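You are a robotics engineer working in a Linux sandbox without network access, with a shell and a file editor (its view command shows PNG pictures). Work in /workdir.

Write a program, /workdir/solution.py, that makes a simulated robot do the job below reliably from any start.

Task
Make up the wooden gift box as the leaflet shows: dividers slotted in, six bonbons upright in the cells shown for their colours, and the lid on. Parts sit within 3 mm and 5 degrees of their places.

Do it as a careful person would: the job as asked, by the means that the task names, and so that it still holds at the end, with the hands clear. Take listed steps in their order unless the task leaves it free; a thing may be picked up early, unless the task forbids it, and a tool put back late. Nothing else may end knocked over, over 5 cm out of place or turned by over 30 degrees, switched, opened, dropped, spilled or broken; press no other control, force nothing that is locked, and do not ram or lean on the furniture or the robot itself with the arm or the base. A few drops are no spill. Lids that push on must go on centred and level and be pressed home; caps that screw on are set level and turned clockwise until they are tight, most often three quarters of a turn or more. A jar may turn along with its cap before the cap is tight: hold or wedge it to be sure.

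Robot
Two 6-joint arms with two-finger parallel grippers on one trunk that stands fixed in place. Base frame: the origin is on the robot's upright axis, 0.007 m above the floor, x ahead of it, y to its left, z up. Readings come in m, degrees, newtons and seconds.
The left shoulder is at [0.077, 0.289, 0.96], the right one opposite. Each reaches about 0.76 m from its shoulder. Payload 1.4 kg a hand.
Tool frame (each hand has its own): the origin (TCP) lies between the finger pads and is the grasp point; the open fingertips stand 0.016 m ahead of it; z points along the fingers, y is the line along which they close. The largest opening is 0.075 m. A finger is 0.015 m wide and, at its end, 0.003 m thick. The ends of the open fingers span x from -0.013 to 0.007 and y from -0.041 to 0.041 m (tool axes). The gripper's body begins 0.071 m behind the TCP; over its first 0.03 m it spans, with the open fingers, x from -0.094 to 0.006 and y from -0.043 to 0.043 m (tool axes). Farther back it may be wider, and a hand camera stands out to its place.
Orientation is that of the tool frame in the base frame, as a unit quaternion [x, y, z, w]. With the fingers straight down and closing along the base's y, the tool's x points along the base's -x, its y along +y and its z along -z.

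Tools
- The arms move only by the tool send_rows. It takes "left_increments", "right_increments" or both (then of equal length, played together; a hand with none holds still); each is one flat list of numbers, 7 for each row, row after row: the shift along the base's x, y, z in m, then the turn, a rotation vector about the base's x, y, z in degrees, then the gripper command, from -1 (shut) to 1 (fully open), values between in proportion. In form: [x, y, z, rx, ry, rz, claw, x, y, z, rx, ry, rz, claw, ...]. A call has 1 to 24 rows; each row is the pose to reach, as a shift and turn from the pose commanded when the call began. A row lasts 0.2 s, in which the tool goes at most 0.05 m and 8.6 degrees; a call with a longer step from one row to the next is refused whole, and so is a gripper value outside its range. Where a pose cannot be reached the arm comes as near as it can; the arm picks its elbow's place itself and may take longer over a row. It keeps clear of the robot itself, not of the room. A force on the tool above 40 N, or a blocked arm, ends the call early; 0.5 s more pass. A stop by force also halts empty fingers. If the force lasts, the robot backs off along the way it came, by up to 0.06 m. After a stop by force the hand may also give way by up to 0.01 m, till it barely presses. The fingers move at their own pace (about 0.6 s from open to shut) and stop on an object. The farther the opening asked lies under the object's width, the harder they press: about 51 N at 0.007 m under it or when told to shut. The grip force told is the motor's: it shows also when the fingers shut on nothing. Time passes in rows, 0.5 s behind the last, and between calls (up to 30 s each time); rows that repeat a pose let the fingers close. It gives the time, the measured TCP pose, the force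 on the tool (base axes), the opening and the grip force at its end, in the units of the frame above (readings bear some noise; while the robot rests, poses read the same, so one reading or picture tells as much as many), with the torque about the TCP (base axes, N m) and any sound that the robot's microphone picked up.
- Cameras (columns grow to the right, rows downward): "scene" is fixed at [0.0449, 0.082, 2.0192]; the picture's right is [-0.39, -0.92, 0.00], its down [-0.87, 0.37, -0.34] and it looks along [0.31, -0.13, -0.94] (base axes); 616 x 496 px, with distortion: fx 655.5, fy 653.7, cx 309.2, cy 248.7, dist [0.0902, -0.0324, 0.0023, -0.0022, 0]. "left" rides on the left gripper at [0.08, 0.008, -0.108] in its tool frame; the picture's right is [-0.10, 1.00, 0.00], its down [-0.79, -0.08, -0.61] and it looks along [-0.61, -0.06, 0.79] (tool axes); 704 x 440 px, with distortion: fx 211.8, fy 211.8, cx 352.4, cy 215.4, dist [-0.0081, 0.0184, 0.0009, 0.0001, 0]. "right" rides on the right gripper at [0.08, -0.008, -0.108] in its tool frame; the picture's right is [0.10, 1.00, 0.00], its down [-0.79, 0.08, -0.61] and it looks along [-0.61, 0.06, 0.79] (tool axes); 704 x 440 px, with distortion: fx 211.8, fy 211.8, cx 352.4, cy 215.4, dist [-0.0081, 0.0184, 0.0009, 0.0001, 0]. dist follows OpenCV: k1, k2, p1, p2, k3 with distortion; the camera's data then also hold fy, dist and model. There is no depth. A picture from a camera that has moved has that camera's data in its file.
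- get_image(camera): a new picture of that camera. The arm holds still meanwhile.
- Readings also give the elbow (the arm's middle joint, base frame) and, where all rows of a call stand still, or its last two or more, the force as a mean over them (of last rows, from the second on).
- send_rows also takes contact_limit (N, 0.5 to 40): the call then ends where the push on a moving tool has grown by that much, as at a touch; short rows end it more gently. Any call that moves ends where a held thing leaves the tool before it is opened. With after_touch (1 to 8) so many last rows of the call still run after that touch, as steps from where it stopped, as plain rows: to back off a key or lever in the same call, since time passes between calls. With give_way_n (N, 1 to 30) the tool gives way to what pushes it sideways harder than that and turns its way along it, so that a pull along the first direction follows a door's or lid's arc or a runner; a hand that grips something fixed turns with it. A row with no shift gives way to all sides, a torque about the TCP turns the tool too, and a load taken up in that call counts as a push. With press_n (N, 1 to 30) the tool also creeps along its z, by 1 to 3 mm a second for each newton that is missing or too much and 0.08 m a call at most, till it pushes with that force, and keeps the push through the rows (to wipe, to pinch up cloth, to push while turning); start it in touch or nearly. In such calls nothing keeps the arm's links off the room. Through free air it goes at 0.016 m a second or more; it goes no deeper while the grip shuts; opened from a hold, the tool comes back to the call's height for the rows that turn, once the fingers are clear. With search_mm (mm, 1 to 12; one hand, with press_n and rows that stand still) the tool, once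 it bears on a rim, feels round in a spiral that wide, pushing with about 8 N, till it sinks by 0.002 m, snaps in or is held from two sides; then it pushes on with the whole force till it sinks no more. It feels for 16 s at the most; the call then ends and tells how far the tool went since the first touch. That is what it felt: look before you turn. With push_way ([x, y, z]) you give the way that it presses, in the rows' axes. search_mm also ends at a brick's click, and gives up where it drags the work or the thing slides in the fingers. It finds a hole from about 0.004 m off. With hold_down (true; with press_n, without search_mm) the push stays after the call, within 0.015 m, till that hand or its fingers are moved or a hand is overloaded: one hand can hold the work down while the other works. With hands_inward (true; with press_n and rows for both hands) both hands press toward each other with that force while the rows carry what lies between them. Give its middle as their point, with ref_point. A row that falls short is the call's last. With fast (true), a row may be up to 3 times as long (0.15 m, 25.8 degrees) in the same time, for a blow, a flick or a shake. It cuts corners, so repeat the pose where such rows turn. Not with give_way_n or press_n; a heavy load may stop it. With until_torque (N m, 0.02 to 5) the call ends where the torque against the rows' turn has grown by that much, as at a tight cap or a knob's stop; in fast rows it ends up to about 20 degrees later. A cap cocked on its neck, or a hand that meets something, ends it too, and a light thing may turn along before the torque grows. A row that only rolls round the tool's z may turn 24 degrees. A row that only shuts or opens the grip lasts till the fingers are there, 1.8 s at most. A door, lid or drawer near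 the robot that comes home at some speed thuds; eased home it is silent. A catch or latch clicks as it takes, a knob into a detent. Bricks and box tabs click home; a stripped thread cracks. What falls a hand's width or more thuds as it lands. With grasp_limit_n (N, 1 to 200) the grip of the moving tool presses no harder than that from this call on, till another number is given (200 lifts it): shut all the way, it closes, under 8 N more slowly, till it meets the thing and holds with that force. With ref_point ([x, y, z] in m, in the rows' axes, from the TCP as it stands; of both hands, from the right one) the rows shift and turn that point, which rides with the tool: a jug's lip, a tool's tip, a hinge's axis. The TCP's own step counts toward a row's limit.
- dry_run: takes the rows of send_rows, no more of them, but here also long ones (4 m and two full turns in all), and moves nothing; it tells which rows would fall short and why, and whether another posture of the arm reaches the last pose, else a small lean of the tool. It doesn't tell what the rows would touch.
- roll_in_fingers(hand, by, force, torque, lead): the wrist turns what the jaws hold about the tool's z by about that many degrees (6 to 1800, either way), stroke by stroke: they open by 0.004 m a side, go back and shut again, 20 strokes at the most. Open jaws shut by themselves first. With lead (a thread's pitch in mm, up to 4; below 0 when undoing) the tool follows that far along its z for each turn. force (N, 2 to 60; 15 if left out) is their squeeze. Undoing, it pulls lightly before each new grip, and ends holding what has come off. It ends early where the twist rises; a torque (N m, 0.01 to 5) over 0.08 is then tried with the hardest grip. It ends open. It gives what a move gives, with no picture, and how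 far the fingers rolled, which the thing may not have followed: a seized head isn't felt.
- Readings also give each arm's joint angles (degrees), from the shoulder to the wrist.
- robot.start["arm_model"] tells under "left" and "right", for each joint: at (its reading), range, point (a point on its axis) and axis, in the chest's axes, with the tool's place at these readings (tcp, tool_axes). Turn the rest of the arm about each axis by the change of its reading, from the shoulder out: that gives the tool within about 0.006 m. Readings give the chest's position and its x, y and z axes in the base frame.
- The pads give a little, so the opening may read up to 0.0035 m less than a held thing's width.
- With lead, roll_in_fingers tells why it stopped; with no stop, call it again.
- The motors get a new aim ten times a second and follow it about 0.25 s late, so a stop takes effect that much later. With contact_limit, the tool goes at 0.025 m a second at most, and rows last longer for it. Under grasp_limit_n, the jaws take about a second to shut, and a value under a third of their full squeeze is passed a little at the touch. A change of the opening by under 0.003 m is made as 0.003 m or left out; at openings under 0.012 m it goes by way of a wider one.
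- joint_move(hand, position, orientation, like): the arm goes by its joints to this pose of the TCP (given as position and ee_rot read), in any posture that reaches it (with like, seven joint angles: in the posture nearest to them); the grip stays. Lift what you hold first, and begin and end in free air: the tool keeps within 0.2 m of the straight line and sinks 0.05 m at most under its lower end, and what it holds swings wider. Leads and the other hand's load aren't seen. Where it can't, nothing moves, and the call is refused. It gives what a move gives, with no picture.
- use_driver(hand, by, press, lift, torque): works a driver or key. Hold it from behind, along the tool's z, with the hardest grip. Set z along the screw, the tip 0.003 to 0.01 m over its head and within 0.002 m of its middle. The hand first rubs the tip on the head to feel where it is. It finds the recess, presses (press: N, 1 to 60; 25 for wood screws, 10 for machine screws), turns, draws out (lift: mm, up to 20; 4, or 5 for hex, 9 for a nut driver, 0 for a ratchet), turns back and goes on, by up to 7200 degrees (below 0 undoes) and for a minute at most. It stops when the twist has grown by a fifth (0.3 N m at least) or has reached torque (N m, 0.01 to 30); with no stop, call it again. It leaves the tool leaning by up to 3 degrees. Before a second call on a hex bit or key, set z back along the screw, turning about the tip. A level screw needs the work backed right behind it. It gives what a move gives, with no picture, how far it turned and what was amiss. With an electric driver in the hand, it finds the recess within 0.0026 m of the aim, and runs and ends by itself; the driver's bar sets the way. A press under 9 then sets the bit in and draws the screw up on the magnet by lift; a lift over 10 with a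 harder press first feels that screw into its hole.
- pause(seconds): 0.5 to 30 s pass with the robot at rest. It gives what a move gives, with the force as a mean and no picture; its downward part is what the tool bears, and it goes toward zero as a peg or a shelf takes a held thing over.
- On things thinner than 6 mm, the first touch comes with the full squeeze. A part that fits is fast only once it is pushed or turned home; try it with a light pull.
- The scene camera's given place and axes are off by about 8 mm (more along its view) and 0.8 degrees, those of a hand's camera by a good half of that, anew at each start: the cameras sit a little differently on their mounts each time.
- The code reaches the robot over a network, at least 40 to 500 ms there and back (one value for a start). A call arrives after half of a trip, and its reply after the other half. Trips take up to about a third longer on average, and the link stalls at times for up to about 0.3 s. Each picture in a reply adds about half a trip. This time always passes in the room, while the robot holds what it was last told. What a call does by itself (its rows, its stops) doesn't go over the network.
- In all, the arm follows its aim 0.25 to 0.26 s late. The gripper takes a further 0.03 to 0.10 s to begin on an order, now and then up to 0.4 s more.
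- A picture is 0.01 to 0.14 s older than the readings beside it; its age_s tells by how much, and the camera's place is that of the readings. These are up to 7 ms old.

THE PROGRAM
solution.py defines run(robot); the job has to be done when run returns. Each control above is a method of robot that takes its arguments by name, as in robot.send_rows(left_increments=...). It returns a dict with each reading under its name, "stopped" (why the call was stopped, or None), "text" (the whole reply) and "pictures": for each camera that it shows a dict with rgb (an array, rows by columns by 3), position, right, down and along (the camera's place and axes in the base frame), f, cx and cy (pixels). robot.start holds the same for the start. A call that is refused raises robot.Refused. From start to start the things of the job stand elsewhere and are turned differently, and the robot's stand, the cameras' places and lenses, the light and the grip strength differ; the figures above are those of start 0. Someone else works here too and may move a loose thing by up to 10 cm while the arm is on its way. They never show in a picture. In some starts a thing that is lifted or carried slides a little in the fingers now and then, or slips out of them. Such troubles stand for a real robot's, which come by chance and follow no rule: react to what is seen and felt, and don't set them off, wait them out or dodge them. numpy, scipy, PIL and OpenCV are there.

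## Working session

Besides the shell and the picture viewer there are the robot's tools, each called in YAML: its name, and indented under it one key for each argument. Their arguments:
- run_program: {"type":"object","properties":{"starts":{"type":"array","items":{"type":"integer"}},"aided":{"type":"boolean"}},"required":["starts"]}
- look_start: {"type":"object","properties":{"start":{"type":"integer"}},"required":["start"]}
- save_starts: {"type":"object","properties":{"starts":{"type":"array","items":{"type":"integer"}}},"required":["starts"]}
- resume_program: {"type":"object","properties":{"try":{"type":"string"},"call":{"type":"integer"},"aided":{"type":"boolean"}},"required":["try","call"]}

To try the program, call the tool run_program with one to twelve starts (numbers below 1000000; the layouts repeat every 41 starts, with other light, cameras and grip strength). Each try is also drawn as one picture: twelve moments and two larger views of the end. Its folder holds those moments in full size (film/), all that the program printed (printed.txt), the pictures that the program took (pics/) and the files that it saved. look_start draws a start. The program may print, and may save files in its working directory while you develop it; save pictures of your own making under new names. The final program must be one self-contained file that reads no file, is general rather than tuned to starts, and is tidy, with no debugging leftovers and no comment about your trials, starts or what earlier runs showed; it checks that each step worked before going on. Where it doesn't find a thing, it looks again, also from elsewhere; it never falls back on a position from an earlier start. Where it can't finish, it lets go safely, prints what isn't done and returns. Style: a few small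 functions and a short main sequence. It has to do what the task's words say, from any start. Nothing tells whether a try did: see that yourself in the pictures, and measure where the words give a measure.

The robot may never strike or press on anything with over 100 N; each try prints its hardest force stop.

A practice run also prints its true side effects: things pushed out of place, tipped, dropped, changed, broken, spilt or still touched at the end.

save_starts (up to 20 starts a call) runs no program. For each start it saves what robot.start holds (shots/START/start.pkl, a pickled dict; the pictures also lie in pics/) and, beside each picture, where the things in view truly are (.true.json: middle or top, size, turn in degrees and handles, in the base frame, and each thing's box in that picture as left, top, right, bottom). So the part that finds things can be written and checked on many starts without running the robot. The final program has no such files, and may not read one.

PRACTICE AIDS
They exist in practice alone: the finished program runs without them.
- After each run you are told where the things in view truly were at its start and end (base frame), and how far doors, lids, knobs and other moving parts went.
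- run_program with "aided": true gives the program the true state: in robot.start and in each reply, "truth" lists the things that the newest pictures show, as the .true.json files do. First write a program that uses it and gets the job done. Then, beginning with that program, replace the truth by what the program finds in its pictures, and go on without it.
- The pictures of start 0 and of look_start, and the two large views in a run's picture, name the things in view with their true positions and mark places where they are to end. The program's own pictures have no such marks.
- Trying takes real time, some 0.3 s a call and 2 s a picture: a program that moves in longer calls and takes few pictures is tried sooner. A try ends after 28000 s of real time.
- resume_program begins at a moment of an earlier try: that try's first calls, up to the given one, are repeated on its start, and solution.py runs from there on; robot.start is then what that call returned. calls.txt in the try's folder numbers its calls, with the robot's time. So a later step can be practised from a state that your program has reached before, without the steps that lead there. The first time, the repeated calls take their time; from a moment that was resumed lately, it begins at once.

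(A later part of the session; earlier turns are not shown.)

```bash
cd /workdir && wc -l src/*.py && cat src/g_steps.py
```

```text
  100 src/a_geom.py
  208 src/b_shapes.py
  269 src/c_vision.py
  216 src/d_arm.py
  105 src/e_things.py
  191 src/f_bench.py
  582 src/g_steps.py
   45 src/h_main.py
 1716 total


# ---------------------------------------------------------------------------------- handling

# How near to its aim a part must be steered, along and about its axes.
ROUGHLY = (2.5, 2.5, 3, 3, 3, 3)
CLOSELY = (1.5, 1.3, 1.5, 2, 2, 1.5)
EXACTLY = (0.9, 0.9, 1.8, 2, 1.5, 0.8)

# How far a thing may be found to have shifted and turned in the fingers.
PLAY = {"box": (0.15, 0.2, 1, 0.5, 2, 0.5), "divider": (1.5, 0.2, 0.01, 0.5, 0.01, 0.5),
        "lid": (0.15, 0.2, 1, 0.5, 2, 0.5), "bonbon": (0.15, 0.2, 1, 0.01, 0.01, 0.01)}


def check_grasp(hand, view):
    """See that the thing is still in the fingers, and note if it has slid in them."""
    thing, before = hand.held, hand.tool @ hand.grasp
    if not hand.is_gripping():
        raise Trouble(f"the {thing.name} is not in the hand")
    with suppress(Trouble):
        frame, quality = fit(view, thing.shape, before, PLAY[thing.kind], pivot=hand.hold.spot)
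        points, pixels, _ = view.project(thing.shape, frame)
        if quality > 0.55 and norm(view.pixels(before, points) - pixels, axis=1).max() > 1:
            hand.grasp = inv(hand.tool) @ frame
    if thing.kind == "divider" and abs((inv(before) @ hand.tool @ hand.grasp)[0, 3]) > 1.2:
        raise Trouble(f"the {thing.name} has slid in the fingers")


def observe(bench, hand, goal):
    """Look at the goal, and at what the hand brings to the box."""
    view, before = hand.look(), goal.pose
    if not bench.find(bench.unobstructed(view, hand), goal) or norm(offsets_of(inv(before) @ goal.pose)) > 25:
        raise Trouble(f"the {goal.name} is not where it was")
    if hand.held and goal is bench.box:
        check_grasp(hand, bench.inside(view, hand.held, hand.tool @ hand.grasp))
    return view


def steer(bench, hand, goal, offset, tolerance):
    """Bring what the hand holds, or is about to hold, to this offset from the goal."""
    for lenience in (1, 1, 1.2, 1.4, 1.7, 2, 2):
        before = goal.pose
        hand.settle(before @ offset @ inv(hand.grasp))
        ray = unit(observe(bench, hand, goal).eye(goal.pose))
        if goal.soft and not goal.home:     # only its width tells how far off it is: pool the looks
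            change = (inv(before) @ goal.pose)[:3, 3]
            goal.place(before @ pose(change - ray * dot(ray, change) / 2))
        error = offsets_of(inv(goal.pose @ offset) @ hand.tool @ hand.grasp)
        if (abs(error) / tolerance).max() < lenience:
            return
        if error[2] > 5.5:
            break
    raise Trouble(f"the hand does not come into line with the {goal.name}")


def lead(bench, hand, *offsets, step=5, sway=0):
    """Take the held part through these offsets from the box."""
    hand.glide(*[bench.box.pose @ offset @ inv(hand.grasp) for offset in offsets], step=step, sway=sway)


def sink(bench, hand, *offsets, **manner):
    """Lead the held part down through these offsets; tells how far above the last one it stays."""
    lead(bench, hand, *offsets, **manner)
    observe(bench, hand, bench.box)
    height = (inv(bench.box.pose) @ hand.tool @ hand.grasp)[2, 3]
    if height > max(offsets[-1][2, 3] + 4, hand.held.seat[2, 3] + 2.5):
        raise Trouble(f"the {hand.held.name} is caught")
    return height - offsets[-1][2, 3]


def approach(bench, thing, plan):
    """Bring the open fingers round the thing as planned."""
    hand, hold, boxed = plan.hand, plan.hold, thing.home is bench.box
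    hand.hold, hand.grasp = hold, inv(hold.tool)
    above = shift(z=36 if boxed else 24) @ plan.facing @ hold.tool
    hand.spread = SNUG if boxed and thing.soft else hold.width + (8 if boxed else 16)
    hand.grip(hand.spread)
    bench.go(hand, thing.pose @ above)
    observe(bench, hand, thing)
    hand.glide(thing.pose @ above)
    if boxed:
        steer(bench, hand, thing, shift(z=14) @ plan.facing, EXACTLY)
        hand.glide(thing.pose @ plan.facing @ hold.tool, step=3)
        observe(bench, hand, thing)
        if (inv(thing.pose) @ hand.tool @ hand.grasp)[2, 3] > 3.5:
            raise Trouble(f"the fingers do not get down to the {thing.name}")
    else:   # a bonbon may stand lower than it looks, and must not be caught by its top
        steer(bench, hand, thing, shift(z=-1.5 * thing.round) @ plan.facing, CLOSELY)


def pick(bench, thing, plan):
    """Take hold of the thing as planned and lift it a little."""
    hand, hold = plan.hand, plan.hold
    thing.misses.append(thing.pose @ plan.facing @ hold.tool)
    approach(bench, thing, plan)
    if thing.soft:
        hand.pinch()
    else:
        hand.grip(0)
    if not hand.is_gripping():
        hand.grip(hand.spread, GENTLY)
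        if thing.soft:
            thing.lose(thing.pose)
        raise Trouble(f"the fingers have missed the {thing.name}")
    thing.misses.pop()
    error = offsets_of(inv(hand.tool @ hand.grasp @ hold.spot) @ thing.pose @ plan.facing @ hold.spot)
    hand.grasp = hand.grasp @ hold.spot @ displaced(error * [1, 0, 1, 0, 1, 0]) @ inv(hold.spot)
    hand.held, hand.taken_at = thing, hand.tool
    thing.place(thing.pose)
    bench.shape_rack()
    hand.glide(shift(z=16) @ hand.tool, step=6)


def let_go(hand):
    hand.grip(hand.spread, GENTLY if hand.held.soft else 200)
    hand.held = None
    hand.glide(shift(z=45) @ hand.tool)


def comes_free(bench, hand):
    """Draw the hand up out of the box, and go down again if the box has come along."""
    low = hand.tool
    hand.glide(shift(z=45) @ low)
    if bench.find(bench.unobstructed(hand.look(), hand), bench.box):
        return True
    hand.glide(low, step=5)
    return False


def slanted(seat, corner, inward, height, rise=0):
    """A pose over the seat in which one corner hangs lower than the next ones, by this rise."""
    sides = np.sign([*corner, 0])
    x, y = (np.degrees(rise / 2 / reach) if reach else 0 for reach in corner)
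    return seat @ pose(height * UP - inward * sides) @ turn(-y, x, about=(*corner, 0))


def easiest(hand, goal, offsets):
    """That of these offsets from the goal to which the arm best brings what it holds."""
    return max(offsets, key=lambda offset: slack(hand.side, goal.pose @ offset @ hand.hold.tool))


def standing_pose(bench, hand):
    """Where the divider between the fingers is seen to stand on top of the rack."""
    rack, shape, slips = bench.rack, hand.held.shape, np.arange(-18, 18, 0.5)
    view = observe(bench, hand, rack)
    frame = levelled(inv(rack.pose) @ hand.tool @ inv(hand.hold.tool))
    frame = rack.pose @ shift(z=RACK_TOP - frame[2, 3]) @ frame
    wood = sample(view.colour("slat"), view.pixels(frame, grid(slips + shape.blocks[0, 0, 0], [0], [0])))
    frame = frame @ shift(x=slips[np.cumsum(wood).argmin()])
    return fit(view, shape, frame, (2, 0.3, 0.1, 0.5, 0.1, 0.5), (3, 2, 1.5))[0]


def square_up(bench, hand):
    """Let the held divider stand on top of the rack between the fingers, and take it anew."""
    rack, hold = bench.rack, hand.hold
    locate(bench, rack)
    stand = easiest(hand, rack, [shift(-26, 0, RACK_TOP) @ turn(z=angle) for angle in (90, -90)])
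    hand.grasp = inv(hold.tool)
    bench.go(hand, rack.pose @ shift(z=45) @ stand @ hold.tool, height=125)
    observe(bench, hand, rack)
    steer(bench, hand, rack, shift(z=35) @ stand, ROUGHLY)
    frame = rack.pose @ shift(z=1) @ stand
    hand.glide(frame @ hold.tool, step=4)
    for _ in range(3):
        hand.grip(hold.width + 3)
        hand.glide(frame @ hold.tool, step=2)
        hand.grip(0)
        frame = standing_pose(bench, hand)
        hand.grasp = inv(hand.tool) @ frame
        if norm((frame @ hold.tool - hand.tool)[:3, 3]) < 3.5:
            break


def notch_shift(view, frame):
    """How far from its place the long divider's near notch is seen, as a dark line across it."""
    shifts = np.arange(-8, 4.1, 0.25)
    light = sample(view.tones[..., 0], view.pixels(frame, grid(shifts - CELL_X / 2, [0], [SLAT - 1.2])))
    return shifts[np.argmin(light - blurred(light, 10).ravel())]


def insert_long(bench, hand, seat):
    """Dip one end into its groove and draw it to the groove's back, so that the other end fits."""
    at = partial(slanted, shift(z=RIM - FLOOR) @ seat, (-LONG, 0))
    steer(bench, hand, bench.box, at(1.4, 4, 10), EXACTLY)
    if sink(bench, hand, at(1.4, -3.5, 10), at(-3, -4, 10), step=1, sway=1) > 1:
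        raise Trouble("the long divider has missed its groove")
    if all(sink(bench, hand, at(-2, -6, 10), at(-6, -14, 10), step=0.7, sway=1.2) > 1.3 for _ in range(3)):
        raise Trouble("the long divider rests on the rim")
    if abs(notch_shift(hand.look(), hand.tool @ hand.grasp)) > 2.2:
        raise Trouble("the long divider has turned in the fingers")
    sink(bench, hand, at(0, -17), shift(z=-2.5) @ seat, step=2.5)
    let_go(hand)


def insert_short(bench, hand, seat):
    """Slip the divider between the walls end first, then set its notch over the long one's."""
    at = partial(slanted, shift(z=RIM - FLOOR) @ seat, (-SHORT, 0))
    steer(bench, hand, bench.box, at(5, 5, 12), ROUGHLY)
    sink(bench, hand, at(5, -6, 12), at(-3, -6, 12), at(-7, -6, 6), at(-7, -8), step=3)
    steer(bench, hand, bench.box, shift(z=SLAT + 4) @ seat, (2, 0.9, 2.5, 2, 2, 1))
    sink(bench, hand, shift(z=6) @ seat, step=1.2, sway=1.2)
    sink(bench, hand, shift(z=-2.5) @ seat, step=3)
    let_go(hand)


def insert_bonbon(bench, hand, seat):
    """Lower the bonbon into the middle of its cell."""
    bonbon = hand.held
    steer(bench, hand, bench.box, shift(z=22) @ seat, (2.5, 1.3, 3, 3, 3, 3))
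    steer(bench, hand, bench.box, shift(z=2.4) @ seat, (0.7, 0.6, 1.2, 3, 3, 3))
    bench.mishaps += hand.squeeze > FIRMLY
    hand.release()
    if not comes_free(bench, hand):
        hand.close_on(bonbon)
        hand.held = bonbon
        raise Trouble("the box has come up with the fingers")


def insert_lid(bench, hand, seat):
    """Dip one corner of the lid's plug into the box, draw it into the corner, and press it home."""
    at = partial(slanted, shift(z=PLUG) @ seat, (-64, -43))
    steer(bench, hand, bench.box, at(3.5, 4, 9), CLOSELY)
    lead(bench, hand, at(3.5, -4, 9), at(-2, -4.5, 9), at(-4, -6.5), step=2.5)
    hand.press(20)
    let_go(hand)


# ------------------------------------------------------------------------------- making room

def free_places(bench, *movable, size=(72, 50)):
    """Places for a thing of this half size once these things are moved, and how tight each one is."""
    spots = patches(bench.table)

    def cells(frames, points):
        return (moved(frames, points) - spots[0, 0])[..., 1::-1] / PATCH

    for thing in movable:
        bench.bare |= (abs(moved(inv(thing.pose), spots)[..., :2]) < (82, 60)).all(-1) & (bench.top > 0)
    free = np.uint8(bench.bare)
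    for thing in bench.things:
        if (thing.home or thing) not in movable and not thing.lost:
            cv2.fillConvexPoly(free, cv2.convexHull(np.int32(cells(thing.pose, thing.shape.points).round())), 0)
    room = PATCH * cv2.distanceTransform(free, cv2.DIST_L2, 5)
    middles = spots[::2, ::2][room[::2, ::2] > size[1] + 5]
    places = np.concatenate([pose(middles) @ turn(z=angle) for angle in range(0, 360, 15)])
    gaps = sample(room, cells(places, dots(ring(*size, 0)))).min(1)
    return places[gaps > 14], np.maximum(35 - gaps[gaps > 14], 0) / 4


def filling_costs(bench, places):
    return sum(least_costs(bench, part, places @ part.seat) * (0.3 if part.round else 1)
               for part in bench.parts if not part.done)


def best_place(bench, *movable):
    """The free place at which the box is filled most easily, and what that costs."""
    places, costs = free_places(bench, *movable)
    carrying = least_costs(bench, bench.box, places)
    costs += filling_costs(bench, places) + np.where(carrying < 100, 3 + carrying / 10, np.inf)
    costs += norm((places - bench.box.pose)[:, :2, 3], axis=1) / 200
    return min(zip(costs, places), key=itemgetter(0), default=(np.inf, None))


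def carry(bench, thing, place):
    """Set the thing down at another place on the table; a soft one is let go just short of it."""
    locate(bench, thing)
    plan = best_plan(bench, thing, place)
    hand = plan.hand
    if not hand.held:
        pick(bench, thing, plan)
        hand.grasp = hand.grasp @ inv(plan.facing)
        hand.hold = plan.hold._replace(spot=plan.facing @ plan.hold.spot, tool=plan.facing @ plan.hold.tool)
    place = place @ best_plan(bench, thing, place).way
    bench.go(hand, shift(z=14) @ place @ inv(hand.grasp))
    check_grasp(hand, hand.look())
    hand.glide(shift(z=5 if thing.soft else -1) @ place @ inv(hand.grasp), step=3)
    thing.place(place)
    let_go(hand)
    observe(bench, hand, thing)


def make_room(bench):
    """Set the box where the hands can fill it; on a crowded table the lid makes way for it."""
    box, lid = bench.box, bench.parts[-1]
    for thing in [box] + bench.parts:
        locate(bench, thing)
    staying = filling_costs(bench, np.array([box.pose]))[0]
    moving, place = best_place(bench, box)
    swapping, lid_place = best_place(bench, box, lid)
    if swapping + 10 < min(staying, moving):
        places, costs = free_places(bench, lid)
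        costs += least_costs(bench, lid, places) + 100 * (norm((places - lid_place)[:, :2, 3], axis=1) < 185)
        if costs.min(initial=100) < 100:
            persist(carry, bench, lid, places[costs.argmin()])
            moving, place = best_place(bench, box)
    if moving < staying:
        persist(carry, bench, box, place)


# ------------------------------------------------------------------------------------ checks

def cameras_over(bench, spot, hand=None):
    """Bring a hand's camera over the spot from several sides, as nearly from above as the arms allow."""
    tilts, yaws = grid(range(0, 41, 5), range(0, 360, 15)).T
    tools = np.array([spot @ turn(z=yaw) @ turn(y=-tilt) for tilt, yaw in zip(tilts, yaws)])
    tools = tools @ DOWN @ shift(-50, 0, -72)
    off_picture = np.clip((inv(tools) @ bench.box.pose)[:, 0, 3], 0, 100)
    costs = tilts / 10 + off_picture / 60 + [strain(one, tools) + (one is not hand) for one in bench.hands]
    for _ in range(3 if costs.min() < np.inf else 0):
        which, best = np.unravel_index(costs.argmin(), costs.shape)
        bench.go(bench.hands[which], tools[best])
        yield bench.hands[which]
        costs[:, abs(wrapped(yaws - yaws[best])) < 40] += 5


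def looks_into(bench, hand, cell):
    return (observe(bench, one, bench.box) for one in cameras_over(bench, cell, hand))


def looks_at_lid(bench, hand, seat):
    for height in (45, 65, 85):
        bench.go(hand, shift(z=height) @ seat @ hand.hold.tool)
        yield hand.look()


def check_divider(bench, divider, view, seat):
    """How far a divider is seen to be askew; its top is lighter and redder than what lies beside it."""
    box, angles = bench.box, np.arange(-16, 16.1, 0.5)
    points = grid(np.linspace(-0.9, 0.9, 40) * divider.shape.blocks[0, 1, 0], [0, -3.2, 3.2], [SLAT])
    pixels = view.pixels(box.pose @ seat @ [turn(z=angle) for angle in angles], points)
    glow = (sample(view.tones, pixels) @ [0.5, 1, 0]).reshape(len(angles), -1, 3)
    ridge = np.clip(glow @ [1, -0.5, -0.5], -0.3, 0.3).mean(1)
    if ridge.max() < 0.04:
        return None
    divider.place(box.pose @ seat @ turn(z=angles[ridge.argmax()] / 2), box)
    return 0.6 * abs(angles[ridge.argmax()])


def note_in_cell(bench, bonbon, cell, view, frame):
    """How far from its cell's middle a bonbon is. The fingers fit in only about there, and draw it there."""
    cell = bench.box.pose @ cell
    frame = inv(cell) @ frame
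    ray = view.eye(cell) - frame[:3, 3] - 15 * UP
    offset = (frame[:3, 3] - ray * frame[2, 3] / ray[2])[:2]
    spot = np.where(np.arange(2) == abs(offset).argmax(), offset, np.clip(offset, -0.7, 0.7))
    bonbon.place(cell @ shift(*spot) @ turn(z=90 * round(heading(frame) / 90)), bench.box)
    return norm(offset)


def check_bonbon(bench, bonbon, view, seat):
    """How far from the middle of its cell a bonbon is seen to stand."""
    view = bench.inside(view, bonbon, bench.box.pose @ seat)
    guesses = bench.box.pose @ seat @ pose(grid([0, -4, 4], [0, -4, 4], [0]))
    frame, quality = best_match(view, bonbon.shape, guesses, (3, 3, 3, 0.01, 0.01, 0.01))
    if quality < 0.7 or norm((frame - guesses[0])[:2, 3]) > 15:     # a tipped one matches poorly
        return None
    return note_in_cell(bench, bonbon, seat, view, frame)


def check_lid(bench, lid, view, seat):
    """How far the lid is seen to stand proud or to slope."""
    seat = bench.box.pose @ seat
    frame, _ = best_match(view, LID, [seat], (3, 3, 3, 2, 2, 2))
    if frame is None:
        return None
    lid.place(frame)
    return max((inv(seat) @ frame)[2, 3], lean(inv(seat) @ frame))


def misfit(bench, part):
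    """How far a part that has been put in is seen to be from its seat, in mm or degrees."""
    locate(bench, bench.box)
    hand, seat = part.plan.hand, part.seat @ part.plan.way
    for view in (looks_at_lid if part.shape is LID else looks_into)(bench, hand, bench.box.pose @ seat):
        error = part.check(bench, part, view, seat)
        if error is not None:
            return error
    part.lose(bench.box.pose @ part.seat)
    return np.inf


# ---------------------------------------------------------------------------- strayed bonbons

def recognise(bonbon, view, places, least):
    """The bonbon, standing or tipped, if the view shows it this clearly near one of these places."""
    guesses = [place @ turn(z=angle) for place in places for angle in range(0, 360, 12)]
    clearness, shape, frame = match_tipped(view, bonbon.shape.ways_to_lie, guesses, 7)
    if clearness < least:
        return None
    found, bonbon.tipped.shape = bonbon.tipped if shape.tilt else bonbon, shape
    found.place(frame)
    return found


def seek_in_cell(bench, bonbon, cell, least):
    for view in looks_into(bench, None, bench.box.pose @ cell):
        view = bench.inside(aside_from(view, bench.bonbons), bonbon, bench.box.pose @ cell)
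        found = recognise(bonbon, view, [bench.box.pose @ cell], least)
        if found:
            note_in_cell(bench, found, cell, view, found.pose)
            return found
    return None


def seek(bench, bonbon, near, least):
    """The bonbon as it is seen from above at about this place, standing or tipped, if it is there."""
    near = shift(*near[:2, 3], bench.table + DISH / 2)
    for other in bench.bonbons:
        if abs((inv(bench.box.pose @ other.seat) @ near)[:2, 3]).max() < 23:
            return seek_in_cell(bench, bonbon, other.seat, least)
    around = bench.top & (norm(patches(near[2, 3]) - near[:3, 3], axis=-1) < 110)
    for hand in cameras_over(bench, near):
        view = aside_from(hand.look(), [bench.box, bench.rack, *bench.bonbons])
        places = [place for shape in bonbon.shape.ways_to_lie
                  for place in sweep(view, shape, near[2, 3], around)[:1]]
        found = places and recognise(bonbon, view, places, least)
        if found:
            return found
    return None


def likely_places(bench, bonbon, near):
    """Where a bonbon that was lost here may be: on the spot, in a free cell, or where its colour shows."""
    def distance(place):
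        return norm((place - near)[:2, 3])

    yield near
    cells = [bench.box.pose @ other.seat for other in bench.bonbons if not other.done]
    yield from sorted((cell for cell in cells if 20 < distance(cell) < 110), key=distance)
    places = pose(patches(bench.table)[bench.top > 0])
    votes = sum(np.clip(colour_score(view, bonbon.shape.spots, places) - 0.3, 0, 0.5)
                for view in looks_around(bench, near))
    for _ in range(3):
        if votes.max() > 0.7:
            yield places[votes.argmax()]
            votes[norm(places - places[votes.argmax()], axis=(1, 2)) < 30] = 0


def stand_up(bench, tipped):
    """Lay a tipped bonbon where there is room and reach, and turn it back toward its base."""
    hold, = holds((0, 0, 8), 180, 28.4, 0, [38])
    raised = grounded(turn(y=-58, about=(0, 0, 14)), tipped.shape.points) @ hold.tool
    places, costs = free_places(bench, size=(50, 15))
    places = places @ shift(x=-35)
    here = (norm((places - tipped.pose)[:, :2, 3], axis=1) < 10) & (places[:, :3, 0] @ tipped.pose[:3, 0] > 0.98)
    here &= not any(hand.held for hand in bench.hands)
    places[here] = tipped.pose
    costs += np.where(here, 0, 8 + least_costs(bench, tipped, places))
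    costs += sum(6 * (norm((places - tool)[:, :2, 3], axis=1) < 30) for tool in tipped.misses)
    costs = costs + [strain(hand, places @ hold.tool) + strain(hand, places @ raised) for hand in bench.hands]
    if costs.min(initial=100) >= 100:
        raise Impossible("there is no room to stand up a tipped bonbon")
    which, best = np.unravel_index(costs.argmin(), costs.shape)
    if not here[best]:
        carry(bench, tipped, places[best])
    hand = bench.hands[which]
    pick(bench, tipped, Plan(hand, np.eye(4), hold, np.eye(4)))
    hand.glide(shift(z=12) @ tipped.pose @ raised, shift(z=-1) @ tipped.pose @ raised, step=6)
    let_go(hand)


def track_down(bench, bonbon):
    """The bonbon as it is found, standing or tipped; a faint likeness will do only as a last resort."""
    bonbon.lose(bonbon.pose)
    for least in (0.83, 0.75):
        for near in likely_places(bench, bonbon, bonbon.pose):
            found = seek(bench, bonbon, near, least)
            if found:
                return found
    raise Impossible(f"the {bonbon.name} is nowhere to be seen")


def recover(bench, bonbon):
    """Find a bonbon that has got away, and see that it stands upright."""
    for _ in range(8):
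        if not any(hand.held for hand in bench.hands) and track_down(bench, bonbon) is bonbon:
            return
        bonbon.home, bonbon.offset, bonbon.lost = bonbon.tipped, np.eye(4), True
        stand_up(bench, bonbon.tipped)
    raise Impossible(f"the {bonbon.name} will not stand")


# ------------------------------------------------------------------------------------- steps

def put_in(bench, part):
    """Fetch the part, unless a hand holds it already, and set it into its seat."""
    locate(bench, bench.box)
    if part.round and part.lost:
        persist(recover, bench, part)
    if part.kind == "divider" and part.lost:
        raise Impossible(f"the {part.name} has fallen, and only an upright one can be taken")
    locate(bench, part)
    if not is_feasible(bench, part):
        make_room(bench)
    plan = best_plan(bench, part, bench.box.pose @ part.seat)
    hand, seat = plan.hand, part.seat @ plan.way
    if not hand.held:
        pick(bench, part, plan)
    elif part.kind == "divider":
        square_up(bench, hand)
    above = shift(z=RIM + 14 - seat[2, 3]) @ seat
    if part.shape is LID:   # it hides most of the box, so the first look is from a little aside
        above = easiest(hand, bench.box, [above @ pose(aside * plan.hold.tool[:3, 1]) for aside in (-18, 18)])
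    bench.go(hand, bench.box.pose @ above @ inv(hand.grasp))
    observe(bench, hand, bench.box)
    steer(bench, hand, bench.box, above, 4)
    part.insert(bench, hand, seat)
    part.plan = plan


def put_back(bench, hand):
    with suppress(Trouble):
        bench.go(hand, shift(z=4 if hand.held.soft else 10) @ hand.taken_at)
        if not hand.held.soft:
            hand.press(5)
        let_go(hand)


def back_off(bench):
    """Lift the hands clear of everything, and note if one has lost what it held."""
    bench.mishaps += 1
    for hand in bench.hands:
        with suppress(Trouble):
            part, spot = hand.held, (inv(bench.box.pose) @ hand.tool @ hand.grasp)[:3, 3]
            if part in bench.parts and (abs(spot) < (72, 50, RIM)).all() and not comes_free(bench, hand):
                hand.release()
                raise Impossible(f"the {part.name} is stuck in the box")
            if hand.tool[2, 3] < bench.table + 75:
                hand.glide(shift(z=bench.table + 80 - hand.tool[2, 3]) @ hand.tool, step=6)
        if hand.held:
            hand.close_on(hand.held)
            if not hand.is_gripping():
                hand.held.lose(hand.tool @ hand.grasp)
                if hand.opening > 1:    # it hangs askew
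                    put_back(bench, hand)
                hand.held = None


def persist(step, bench, *arguments):
    """Do the step, backing off and trying again when it goes wrong."""
    for _ in range(8):
        try:
            return step(bench, *arguments)
        except Trouble as trouble:
            print("Trying again:", trouble)
            back_off(bench)
    raise Impossible("a step went wrong too often")


def install(bench, part):
    """Put the part in, and again until it is seen to sit well; tells whether it had to be handled."""
    for tries, allowed in enumerate((2.5, 2.2, 2.3, 2.5, 2.7, 2.9)):
        if tries:
            persist(put_in, bench, part)
        error = persist(misfit, bench, part) if part.plan else np.inf
        part.done = error < allowed or error < 2.7 and not is_feasible(bench, part)
        if part.done:
            part.error = error
            return tries > 0
        bench.mishaps += part.plan is not None
    raise Impossible(f"the {part.name} will not sit in its place")


def fill(bench, parts):
    """Install the parts in order; go over those put in before after any mishap, and at the end."""
    for _ in range(25):
        bench.mishaps = 0
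        handled = [install(bench, part) for part in parts if not bench.mishaps]
        if not any(handled) and not bench.mishaps:
            return
    raise Impossible("the parts keep nudging each other")


def stand_clear(bench):
    """Set down what a hand may still hold where it came from, and take both hands away."""
    for hand in bench.hands:
        if hand.held:
            put_back(bench, hand)
        with suppress(Trouble):
            hand.travel(station(hand, PARKED), bench.table + 110)
```

```bash
cd /workdir && dev/r 068 | fold -w 220; grep STAND runs/068*/out.txt | cut -c1-200
```

```text
068_start325 !test bend#36; !test bend#53; !test bend#100; !test bend#119; !test bend#172; !test bend#191; gr272 2.0/3.1; .gr312 2.3/2.2; .....sh445 1.5/0.4 TILT3; gr451 2.3/2.0; .....!box is not where it was#489; !box i
s not where it was#497; !box is not where it was#505; !box is not where it was#513; li533 0.3/1.4
068_start331 CARRY box [625 -6 122] [460 -10 75]; !test bend#55; !test bend#74; !long has missed its groove#98; !long has missed its groove#121; !long rests on rim#156; !test bend#210; !test bend#227; !test bend#279; !te
st bend#296; !box is not where it was#383; ....or503 2.3/1.2; .sh541 0.0/0.8 TILT4; sh545 0.3/0.7 TILT5; .....pu634 2.1/2.6; sh641 0.0/0.8 TILT3; .....pu669 2.2/2.6; li698 0.6/1.4
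068_start333 !test bend#36; !test bend#53; !test bend#106; !test bend#128; !test bend#181; !test bend#204; .......br427 2.2/1.1; ....li463 2.9/4.2 TILT3; li488 2.8/10.6 TILT3; li509 0.3/1.0
runs/068_start325/out.txt: STAND #48 [ 0.5 -0.2 -1.2  0.2 -0.2 -0. ] [-25.6  -0.3  17.8] T (array([-26. ,  -0.5,  18. ]), 0, 0) w2.0
runs/068_start325/out.txt: STAND #65 [ 2.4 -0.3 -0.2 -0.4 -0.2 -0.1] [-26.6   2.   17.8] T (array([-27. ,   1.5,  18. ]), 0, 0) w2.0
runs/068_start325/out.txt: STAND #113 [-1.3 -0.3 -0.5 -0.6  0.2 -0. ] [-26.   -0.1  17.8] T (array([-26. ,  -0.5,  18. ]), 0, 0) w2.0
runs/068_start325/out.txt: STAND #132 [-2.3 -0.3 -1.2 -0.2  0.3 -0.1] [-25.8  -1.3  17.8] T (array([-26. ,  -1.5,  18. ]), 0, 0) w2.0
runs/068_start325/out.txt: STAND #185 [-1.5 -0.3 -0.4 -0.3  0.2 -0. ] [-25.9  -0.6  17.8] T (array([-26.1,  -1.1,  18. ]), 0, 0) w2.0
runs/068_start325/out.txt: STAND #204 [-1.8 -0.3 -0.4 -0.3  0.4 -0.1] [-26.3  -0.2  17.8] T (array([-27.1,  -1.1,  18. ]), 0, 0) w2.0
runs/068_start331/out.txt: STAND #68 [-0.1 -0.3 -2.1  0.  -0.3 -0.3] [-26.6  -0.8  17.8] T (array([-27.3,  -1.2,  18. ]), 1, 0) w1.9
runs/068_start331/out.txt: STAND #87 [ 1.7 -0.2 -1.7  0.4 -0.1 -0.3] [-25.5   0.8  17.8] T (array([-26.7,   0.9,  18. ]), 0, 0) w2.0
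runs/068_start331/out.txt: STAND #110 [ 1.1 -0.3 -1.6  0.1 -0.5 -0.3] [-25.6   0.9  17.8] T (array([-26.7,   0.9,  18. ]), 0, 0) w2.0
runs/068_start331/out.txt: STAND #133 [ 0.8 -0.3 -1.   0.  -0.2 -0.3] [-25.8  -0.6  17.8] T (array([-26.5,  -0.1,  18. ]), 0, 0) w2.0
runs/068_start331/out.txt: STAND #169 [-2.4 -0.3 -0.6 -0.7  0.3 -0.3] [-26.5  -1.5  17.8] T (array([-27.3,  -1.2,  18. ]), 0, 0) w1.9
runs/068_start331/out.txt: STAND #222 [-1.  -0.3 -0.8 -0.5  0.3 -0.3] [-26.9  -0.3  17.8] T (array([-26.5,  -0.5,  18. ]), 0, 0) w1.9
runs/068_start331/out.txt: STAND #239 [-1.8 -0.2  0.3 -0.5  0.  -0.3] [-25.7  -0.8  17.8] T (array([-25.3,  -1.3,  18. ]), 0, 0) w2.0
runs/068_start331/out.txt: STAND #291 [-0.7 -0.2  0.1 -0.3  0.1 -0.3] [-26.3   0.4  17.8] T (array([-26.5,  -0.5,  19. ]), 0, 0) w2.0
runs/068_start331/out.txt: STAND #308 [-1.2 -0.3 -0.3 -0.3 -0.1 -0.3] [-25.5  -0.4  17.8] T (array([-25.3,  -1.3,  18. ]), 0, 0) w1.9
runs/068_start333/out.txt: STAND #48 [ 0.8 -0.1  0.7 -0.1  0.3 -0.2] [-26.4   1.8  17.8] T (array([-25.9,   2.1,  18. ]), 0, 0) w2.1
runs/068_start333/out.txt: STAND #65 [ 3.8 -0.1  0.1 -0.3 -0.2 -0.2] [-26.1   5.3  17.8] T (array([-25.9,   5.3,  18. ]), 0, 0) w2.1
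runs/068_start333/out.txt: STAND #69 [-1.  -0.  -0.1 -0.2  0.2 -0.1] [-26.2   5.3  17.8] T (array([-25.9,   5.3,  18. ]), 0, 0) w2.1
runs/068_start333/out.txt: STAND #119 [14.  -0.1 -0.9 -0.2 -0.4 -0.3] [-26.6  15.2  17.8] T (array([-27.3,  14.9,  18. ]), 0, 0) w2.1
runs/068_start333/out.txt: STAND #123 [-0.4 -0.1  0.1 -0.4  0.1 -0.3] [-27.3  14.9  17.8] T (array([-27.3,  14.9,  18. ]), 0, 0) w2.1
runs/068_start333/out.txt: STAND #141 [-0.9 -0.1 -0.  -0.3 -0.2 -0.3] [-26.1   0.5  17.8] T (array([-26.6,   0.4,  18. ]), 0, 0) w2.1
runs/068_start333/out.txt: STAND #194 [15.2 -0.1 -0.4 -0.  -0.3 -0.2] [-26.4  16.3  17.8] T (array([-26.7,  16.2,  18. ]), 0, 0) w2.3
runs/068_start333/out.txt: STAND #198 [ 0.  -0.2  0.5 -0.3  0.2 -0.4] [-27.9  16.5  17.8] T (array([-28.6,  15.5,  18. ]), 0, 0) w2.1
runs/068_start333/out.txt: STAND #217 [ 0.2 -0.1 -0.4 -0.3 -0.2 -0.3] [-27.4   0.9  17.8] T (array([-27.5,   0. ,  18. ]), 0, 0) w2.1
```

```bash
cd /workdir && cat src/d_arm.py src/e_things.py src/h_main.py
```

```text
# -------------------------------------------------------------------------------------- arms

DOWN = turn(y=180)
REACH = 510     # from the shoulder to the wrist's first joint
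GENTLY = 1      # newtons of grip on a bonbon
FIRMLY = 4.2    # from a firmer grip the fingers spring far apart when they open
SNUG = 31.2     # the opening that just clears a bonbon


def hand_pose(x, y, z, yaw=0, tilt=0):
    """The tool pose whose fingertips reach down to this point, turned and leaning back."""
    height = z + 6 * abs(np.sin(np.radians(tilt)))
    return shift(x, y, height) @ turn(z=yaw) @ turn(y=-tilt) @ DOWN @ shift(z=-TIP)


def posture(side, tools):
    """A point on each of the arm's six joint axes, and those axes, at these tool poses."""
    x, z = tools[..., :3, 0], tools[..., :3, 2]
    wrist = tools[..., :3, 3] - 43.8 * x - 166.2 * z
    foot = np.broadcast_to([60.0, 300 * side, 960], wrist.shape)
    out = unit((wrist - foot) * [1, 1, 0])
    across = np.cross(UP, out)
    down = unit(z - dot(z, across) * across)
    shoulder, cuff = foot + 20 * out, wrist - 74 * down
    way = unit(cuff - shoulder)
    span = dot(cuff - shoulder, way)
    ahead = np.minimum((span ** 2 + 264 ** 2 - 252.2 ** 2) / (2 * span), 264)
    elbow = shoulder + ahead * way + np.sqrt(264 ** 2 - ahead ** 2) * np.cross(way, across)
    return ([foot, shoulder, elbow, cuff, wrist, wrist],
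            [np.cross(out, across), across, across, across, np.cross(down, across), z])


def slack(side, tools):
    """How far these tool poses lie inside the arm's limits, in mm or degrees."""
    (_, shoulder, elbow, cuff, _, _), (_, across, _, _, _, z) = posture(side, tools)
    down = unit(z - dot(z, across) * across)
    bend = np.arccos(np.clip(dot(unit(cuff - elbow), down), -1, 1))
    roll = np.arctan2(dot(tools[..., :3, 0], across), dot(tools[..., :3, 1], across))
    camera_and_back = moved(tools, [(80, 8 * side, -108), (-68, 26, -48), (-68, -26, -48)])
    ahead, _, high = np.moveaxis(camera_and_back, -1, 0)
    off_body = np.maximum(ahead - 189, np.minimum(ahead - 140, high - 866))
    return np.concatenate([REACH - norm(cuff - shoulder, axis=-1, keepdims=True), off_body,
                           99 - np.degrees(bend), 112 - abs(np.degrees(roll))], -1).min(-1)


def within_reach(side, tools):
    """These tool poses, drawn in toward the shoulder where the arm is too short for them."""
    (_, shoulder, _, cuff, _, _), _ = posture(side, tools)
    excess = np.maximum(norm(cuff - shoulder, axis=-1, keepdims=True) - REACH - 2, 0)
    return pose(excess * unit((shoulder - cuff) * [1, 1, 0])) @ tools


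def skewing(side, tools, errors):
    """The motion of the tool that these errors of the joints' angles make."""
    motion = np.eye(4)
    for point, axis, error in zip(*posture(side, tools), errors):
        motion = motion @ displaced(np.concatenate([point, axis * error], -1)) @ pose(-point)
    return motion


def eased(count):
    return (1 - np.cos(np.linspace(0, np.pi, int(np.ceil(count * np.pi / 2)) + 2)[1:])) / 2


def straight(start, end, step):
    """Poses from start to end, setting off and arriving gently, at most `step` apart."""
    change = offsets_of(inv(start) @ end)
    shares = eased(max(norm(change[:3]) / step, norm(change[3:]) / min(step / 2, 7)))
    return list(start @ displaced(shares[:, None] * change))


def in_rows(start, path):
    """The path's poses, with more between any that lie too far apart for one row."""
    for end in path:
        change = offsets_of(inv(start) @ end)
        count = int(max(norm(change[:3]) / 49, norm(change[3:]) / 8.5)) + 1
        yield from start @ displaced(np.linspace(0, change, count + 1)[1:])
        start = end


def swing(side, start, end):
    """Poses from start to end that turn the hand the way round that its wrist allows."""
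    def values(tool):
        across = posture(side, tool)[1][1]
        facing = np.degrees(np.arctan2(-across[0], across[1]))
        yaw, *rest = Rotation.from_matrix((tool @ DOWN)[:3, :3]).as_euler("ZYX", degrees=True)
        return np.r_[tool[:3, 3], facing + wrapped(yaw - facing), rest]

    change = values(end) - values(start)
    rows = values(start) + eased(max(norm(change[:3]) / 40, abs(change[3:]).sum() / 7))[:, None] * change
    return list(pose(rows[:, :3], Rotation.from_euler("ZYX", rows[:, 3:], degrees=True).as_matrix()) @ DOWN)


class Hand:
    """One arm with its gripper and camera."""

    def __init__(self, robot, name, side):
        self.robot, self.name, self.side = robot, name, side
        self.errors, self.cast, self.claw, self.spread = np.zeros(6), 0, 1.0, 75
        self.held, self.hold, self.grasp, self.taken_at = None, None, np.eye(4), None
        self.note(robot.start)
        self.command, self.sag = self.reading, np.zeros(3)
        self.mount = inv(self.reading) @ camera_pose(robot.start["pictures"][name])

    def note(self, reply):
        axes = Rotation.from_quat(reply[self.name + "_ee_rot"]).as_matrix()
        self.reading = pose(np.array(reply[self.name + "_position"]) * 1000, axes)
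        self.opening = reply[self.name + "_gripper_width"] * 1000
        self.squeeze, self.push = reply[self.name + "_grip_force"], reply[self.name + "_wrist_force"][2]

    @property
    def tool(self):
        return skewing(self.side, self.reading, self.errors) @ self.reading

    def readings(self, tools, rounds=4):
        """What the arm reads with the tool at these poses."""
        readings = tools
        for _ in range(rounds):
            readings = inv(skewing(self.side, readings, self.errors)) @ tools
        return readings

    def send(self, rows, **limits):
        try:
            reply = self.robot.send_rows(**{self.name + "_increments": np.ravel(rows).tolist()}, **limits)
        except self.robot.Refused as refusal:
            raise Trouble(f"the {self.name} arm refuses to move: {refusal}") from None
        self.note(reply)
        return reply

    def follow(self, path, **limits):
        """Take the tool through these poses, allowing for the joints' errors and their sag."""
        aims = within_reach(self.side, pose(-self.sag) @ self.readings(np.array(path)))
        aims = list(in_rows(self.command, aims))
        for some in np.array_split(aims, (len(aims) + 23) // 24):
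            turns = Rotation.from_matrix((some @ inv(self.command))[:, :3, :3]).as_rotvec(degrees=True)
            rows = np.c_[(some - self.command)[:, :3, 3] / 1000, turns, [self.claw] * len(some)]
            reply = self.send(rows, **limits)
            self.command = self.reading
            if reply["stopped"]:
                raise Trouble(f"the {self.name} hand was stopped: {reply['stopped']}")
            if "out of reach" in reply["text"]:
                return
            self.command = some[-1]

    def allow_for_lag(self, share):
        self.sag += share * np.clip((self.reading - self.command)[:3, 3] - self.sag, -5, 5)

    def glide(self, *targets, step=10, sway=0, **limits):
        """Go straight from target to target, swaying this far to either side on the way."""
        stops = [self.tool, *targets]
        path = [tool for start, end in zip(stops, targets) for tool in straight(start, end, step)]
        path = [tool @ shift(y=sway * np.sin((len(path) - i) * np.pi / 4)) for i, tool in enumerate(path)]
        self.follow(path + stops[-1:], **limits)

    def settle(self, target):
        """Come down on the target from above: the joints' friction then acts alike each time."""
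        self.glide(shift(z=7) @ target, target, step=3)
        self.allow_for_lag((0.8, 0.9, 0.55))

    def press(self, force):
        """Push straight down with about this many newtons, and ease off again."""
        with suppress(Trouble):
            self.glide(shift(z=-20) @ self.tool, step=2, contact_limit=force)
        self.glide(shift(z=-2) @ self.tool)

    def travel(self, target, height):
        """Go to the target, with the tool no lower than this height on the way across."""
        for _ in range(3):
            start, end = (shift(z=max(0, height - p[2, 3])) @ p for p in (self.tool, target))
            self.follow(straight(self.tool, start, 15) + swing(self.side, start, end)
                        + straight(end, target, 15) + [target])
            if norm((self.tool - target)[:3, 3]) < 50:
                self.allow_for_lag(0.4)
                return
            to_easy_reach = unit([380, 200 * self.side] - self.tool[:2, 3])
            self.glide(shift(*30 * to_easy_reach) @ self.tool)
        raise Trouble(f"the {self.name} hand does not get where it should")

    def grip(self, opening, force=200):
        self.claw = min(opening / 37.5 - 1, 1.0)
        self.send([0, 0, 0, 0, 0, 0, self.claw] * 3, grasp_limit_n=force)

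    def close_on(self, thing):
        self.grip(0, GENTLY if thing.soft else 200)

    def release(self):
        """Open just clear of a bonbon, by the least step that the fingers make, and keep firmly there."""
        for _ in range(3):
            wanted = max(self.opening + 2.8, SNUG - 1)
            self.grip(wanted, GENTLY)
            if self.opening > wanted - 0.8:
                break
        self.grip(wanted)
        self.held = None

    def pinch(self):
        """Close on a bonbon from close by, and anew if the grip turns out rather firm."""
        for _ in range(5):
            self.grip(SNUG)
            if self.push > 4:       # fingertips that drag on something close with a jerk
                self.glide(shift(z=min(self.push + 1, 8)) @ self.tool)
            self.grip(0, GENTLY)
            if self.squeeze < FIRMLY:
                break

    def is_gripping(self):
        return self.hold.least < self.opening < self.hold.width + 1.2

    def view(self, picture, reading):
        tool = skewing(self.side, reading, self.errors) @ reading
        return View(picture, tool @ self.mount, self.cast).without(tool, gripper_hulls(self.opening))

    def look(self):
        return self.view(self.robot.get_image(camera=self.name)["pictures"][self.name], self.reading)


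# ------------------------------------------------------------------------------------ things

Hold = namedtuple("Hold", "spot tool width least cost")
Plan = namedtuple("Plan", "hand facing hold way")


class Thing:
    """A thing of the job: where it was last seen, how to hold it, and its seat in the box."""

    def __init__(self, name, shape, holds=(), seat=np.eye(4), insert=None, check=None, tipped=None):
        self.name, self.shape, self.holds, self.seat = name, shape, holds, seat
        self.insert, self.check = insert, check
        self.tipped = tipped                        # a bonbon as it is when it has tipped over
        self.kind = name.split()[-1]
        self.soft, self.round = self.kind == "bonbon", isinstance(shape, Dome)
        self.home, self.offset = None, np.eye(4)    # what it stands in, and its pose there
        self.misses = []                            # tool poses in which it could not be taken
        self.lost, self.done, self.plan, self.error = True, False, None, None

    @property
    def pose(self):
        return self.home.pose @ self.offset if self.home else self.offset

    def place(self, frame, home=None):
        self.home, self.offset, self.lost = home, inv(home.pose) @ frame if home else frame, False

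    def lose(self, near):
        self.home, self.offset, self.lost = None, near, True


def holds(place, yaw, width, best_tilt, tilts, cost=0, roll=0, least=None):
    tips = pose(place) @ turn(z=yaw)
    return [Hold(tips @ shift(z=4), tips @ turn(x=roll) @ hand_pose(0, 0, 0, 0, tilt), width,
                 least or 0.9 * width - 1.9, cost + ((tilt - best_tilt) / 10) ** 2) for tilt in tilts]


def strain(hand, tools):
    """A cost that grows as these poses, and the way down to them, near the arm's limits."""
    readings = hand.readings(tools, 1)
    room = np.minimum(slack(hand.side, readings), slack(hand.side, shift(z=45) @ readings))
    return np.interp(room, (-3, 0, 5, 10, 20), (40, 12, 2, 0.5, 0), left=np.inf)


def crowding(frame, hold):
    """A cost for fingers in a bonbon's cell: they must pass the rim, and lean off a wall beside them."""
    cell, tool = (frame[:2, 3] / (CELL_X, CELL_Y)).round(), frame @ hold.tool
    outline = moved(tool, FINGER_PROFILE)
    room = np.min((64.8, 43.4) - abs(outline[outline[:, 2] < RIM, :2]))
    sideways, roll = cell @ tool[:2, 1].round(), np.sign(tool[2, 1].round(1))
    off_middle = abs((frame[:2, 3] - cell * (CELL_X, CELL_Y)) @ tool[:2, 1])
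    if room < 2 or off_middle > 1 or sideways and roll != sideways:
        return np.inf
    return max(5 - room, 0) / 2 + (2 + 4 * abs(tool[0, 1]) if sideways else abs(roll))


def hindrance(bench, bonbon, tools):
    """A cost for what stands in the way of the open fingers, or of the camera's sight of the bonbon."""
    others = np.vstack([moved(other.pose, other.shape.points) for other in bench.things
                        if other is not bonbon and not other.lost])
    others = others[norm(others - bonbon.pose[:3, 3], axis=1) < 30 + others[:, 2] - bench.table]
    gaps = others[:, None, None] - moved(tools, along(finger_edges(44) + [((0, 0, TIP), (30, 0, -30))], 6)[0])
    return ((norm(gaps[..., :2], axis=-1) < 5) & (gaps[..., 2] > -3)).any(0).sum(-1)


def plans(bench, thing, seats):
    """All ways to take the thing to these seats, each with its costs."""
    def turns(step):
        return [turn(z=angle) for angle in range(0, 360, max(step, thing.shape.symmetry))]

    facings, frames = turns(90 if thing.home else 15), thing.pose
    if thing.home is bench.box and thing in bench.parts:    # it goes along with the box
        frames = (seats @ inv(thing.seat) @ thing.offset)[..., None, :, :]
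    in_hand = [(hand, hand.hold) for hand in bench.hands if hand.held is thing]
    usable = [hand for hand in bench.hands if not (hand.held and thing.kind in ("box", "lid"))]
    for hand, hold in in_hand or product(usable, thing.holds):
        tools = thing.pose @ facings @ hold.tool
        costs = strain(hand, frames @ facings @ hold.tool) + [hold.cost + abs(heading(t)) / 200 for t in tools]
        costs += sum(2 * (norm((tools - tool)[:, :3, :3], axis=(1, 2)) < 0.2) for tool in thing.misses)
        if thing.soft and thing.home:
            costs += [crowding(frame, hold) for frame in thing.offset @ facings]
        elif thing.soft:
            costs += hindrance(bench, thing, tools)
        for way in turns(90):
            cost = (0 if in_hand else costs.min(-1)) + (crowding(thing.seat @ way, hold) if thing.soft else 0)
            if np.min(cost) < np.inf:
                tools = seats @ way @ hold.tool
                yield (cost + strain(hand, tools) - slack(hand.side, tools) / 500,
                       Plan(hand, facings[costs.argmin() % len(facings)], hold, way))


def best_plan(bench, thing, seat):
    cost, plan = min(plans(bench, thing, seat), key=itemgetter(0), default=(np.inf, None))
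    if cost == np.inf:
        raise Impossible(f"no hand can take the {thing.name} to its place")
    return plan


def least_costs(bench, thing, seats):
    return np.min([np.full(len(seats), 100.0)] + [cost for cost, _ in plans(bench, thing, seats)], 0)


def is_feasible(bench, part):
    return least_costs(bench, part, np.array([bench.box.pose @ part.seat]))[0] < 30


# --------------------------------------------------------------------------------------- job

LEAFLET = (("green", "brown", "pink"),
           ("orange", "white", "purple"))


def dividers():
    middle = holds((0, 0, 8.5), 0, 3, 18, range(-10, 41, 5))
    beside_notch = [hold for tilt in range(0, 41, 5) for hold in holds((11 + tilt / 7, 0, 8.5), 0, 3, 20, [tilt])]
    yield Thing("long divider", divider_shape(LONG), middle, shift(z=FLOOR), insert_long, check_divider)
    for x in (-CELL_X / 2, CELL_X / 2):
        yield Thing("short divider", divider_shape(SHORT), beside_notch, shift(x, 0, FLOOR) @ turn(z=90),
                    insert_short, check_divider)


def bonbons():
    upright = [hold for roll, tilt in product((-8, 0, 8), range(10, 41, 5))
               for hold in holds((0, 0, 11.8 - tilt / 16), 0, 28.4, 13, [tilt], roll=roll)]
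    any_way = [hold for roll, yaw in product((-8, 0, 8), range(0, 360, 30))
               for hold in holds((0, 0, 9), yaw, 31, 13, range(10, 41, 10),
                                 {180: 0, 90: 1, 270: 1, 0: 3}.get(yaw, 5), roll, least=21)]
    for y, row in zip((CELL_Y, -CELL_Y), LEAFLET):
        for x, colour in zip((CELL_X, 0, -CELL_X), row):
            yield Thing(colour + " bonbon", Dome(colour), upright, shift(x, y, FLOOR),
                        insert_bonbon, check_bonbon, Thing("tipped bonbon", None, any_way))


def box_lid():
    by_handle = holds((0, 0, 16), 0, 13.2, 25, range(10, 41, 5))
    by_handle += holds((0, 0, 16), 90, 47.2, 20, range(10, 46, 5), cost=1)
    return Thing("lid", LID, by_handle, shift(z=RIM - PLUG), insert_lid, check_lid)


def run(robot):
    contents, lid = [*dividers(), *bonbons()], box_lid()
    bench = Bench(robot, contents + [lid])
    try:
        persist(survey, bench)
        persist(make_room, bench)
        fill(bench, contents)
        install(bench, lid)
        print("Done. Seen off their places by:", ", ".join(f"{p.name} {p.error:.1f}" for p in bench.parts))
    except (Trouble, Impossible) as reason:
        print(f"Stopping, as {reason}. Not in place:", ", ".join(p.name for p in bench.parts if not p.done))
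    stand_clear(bench)
```

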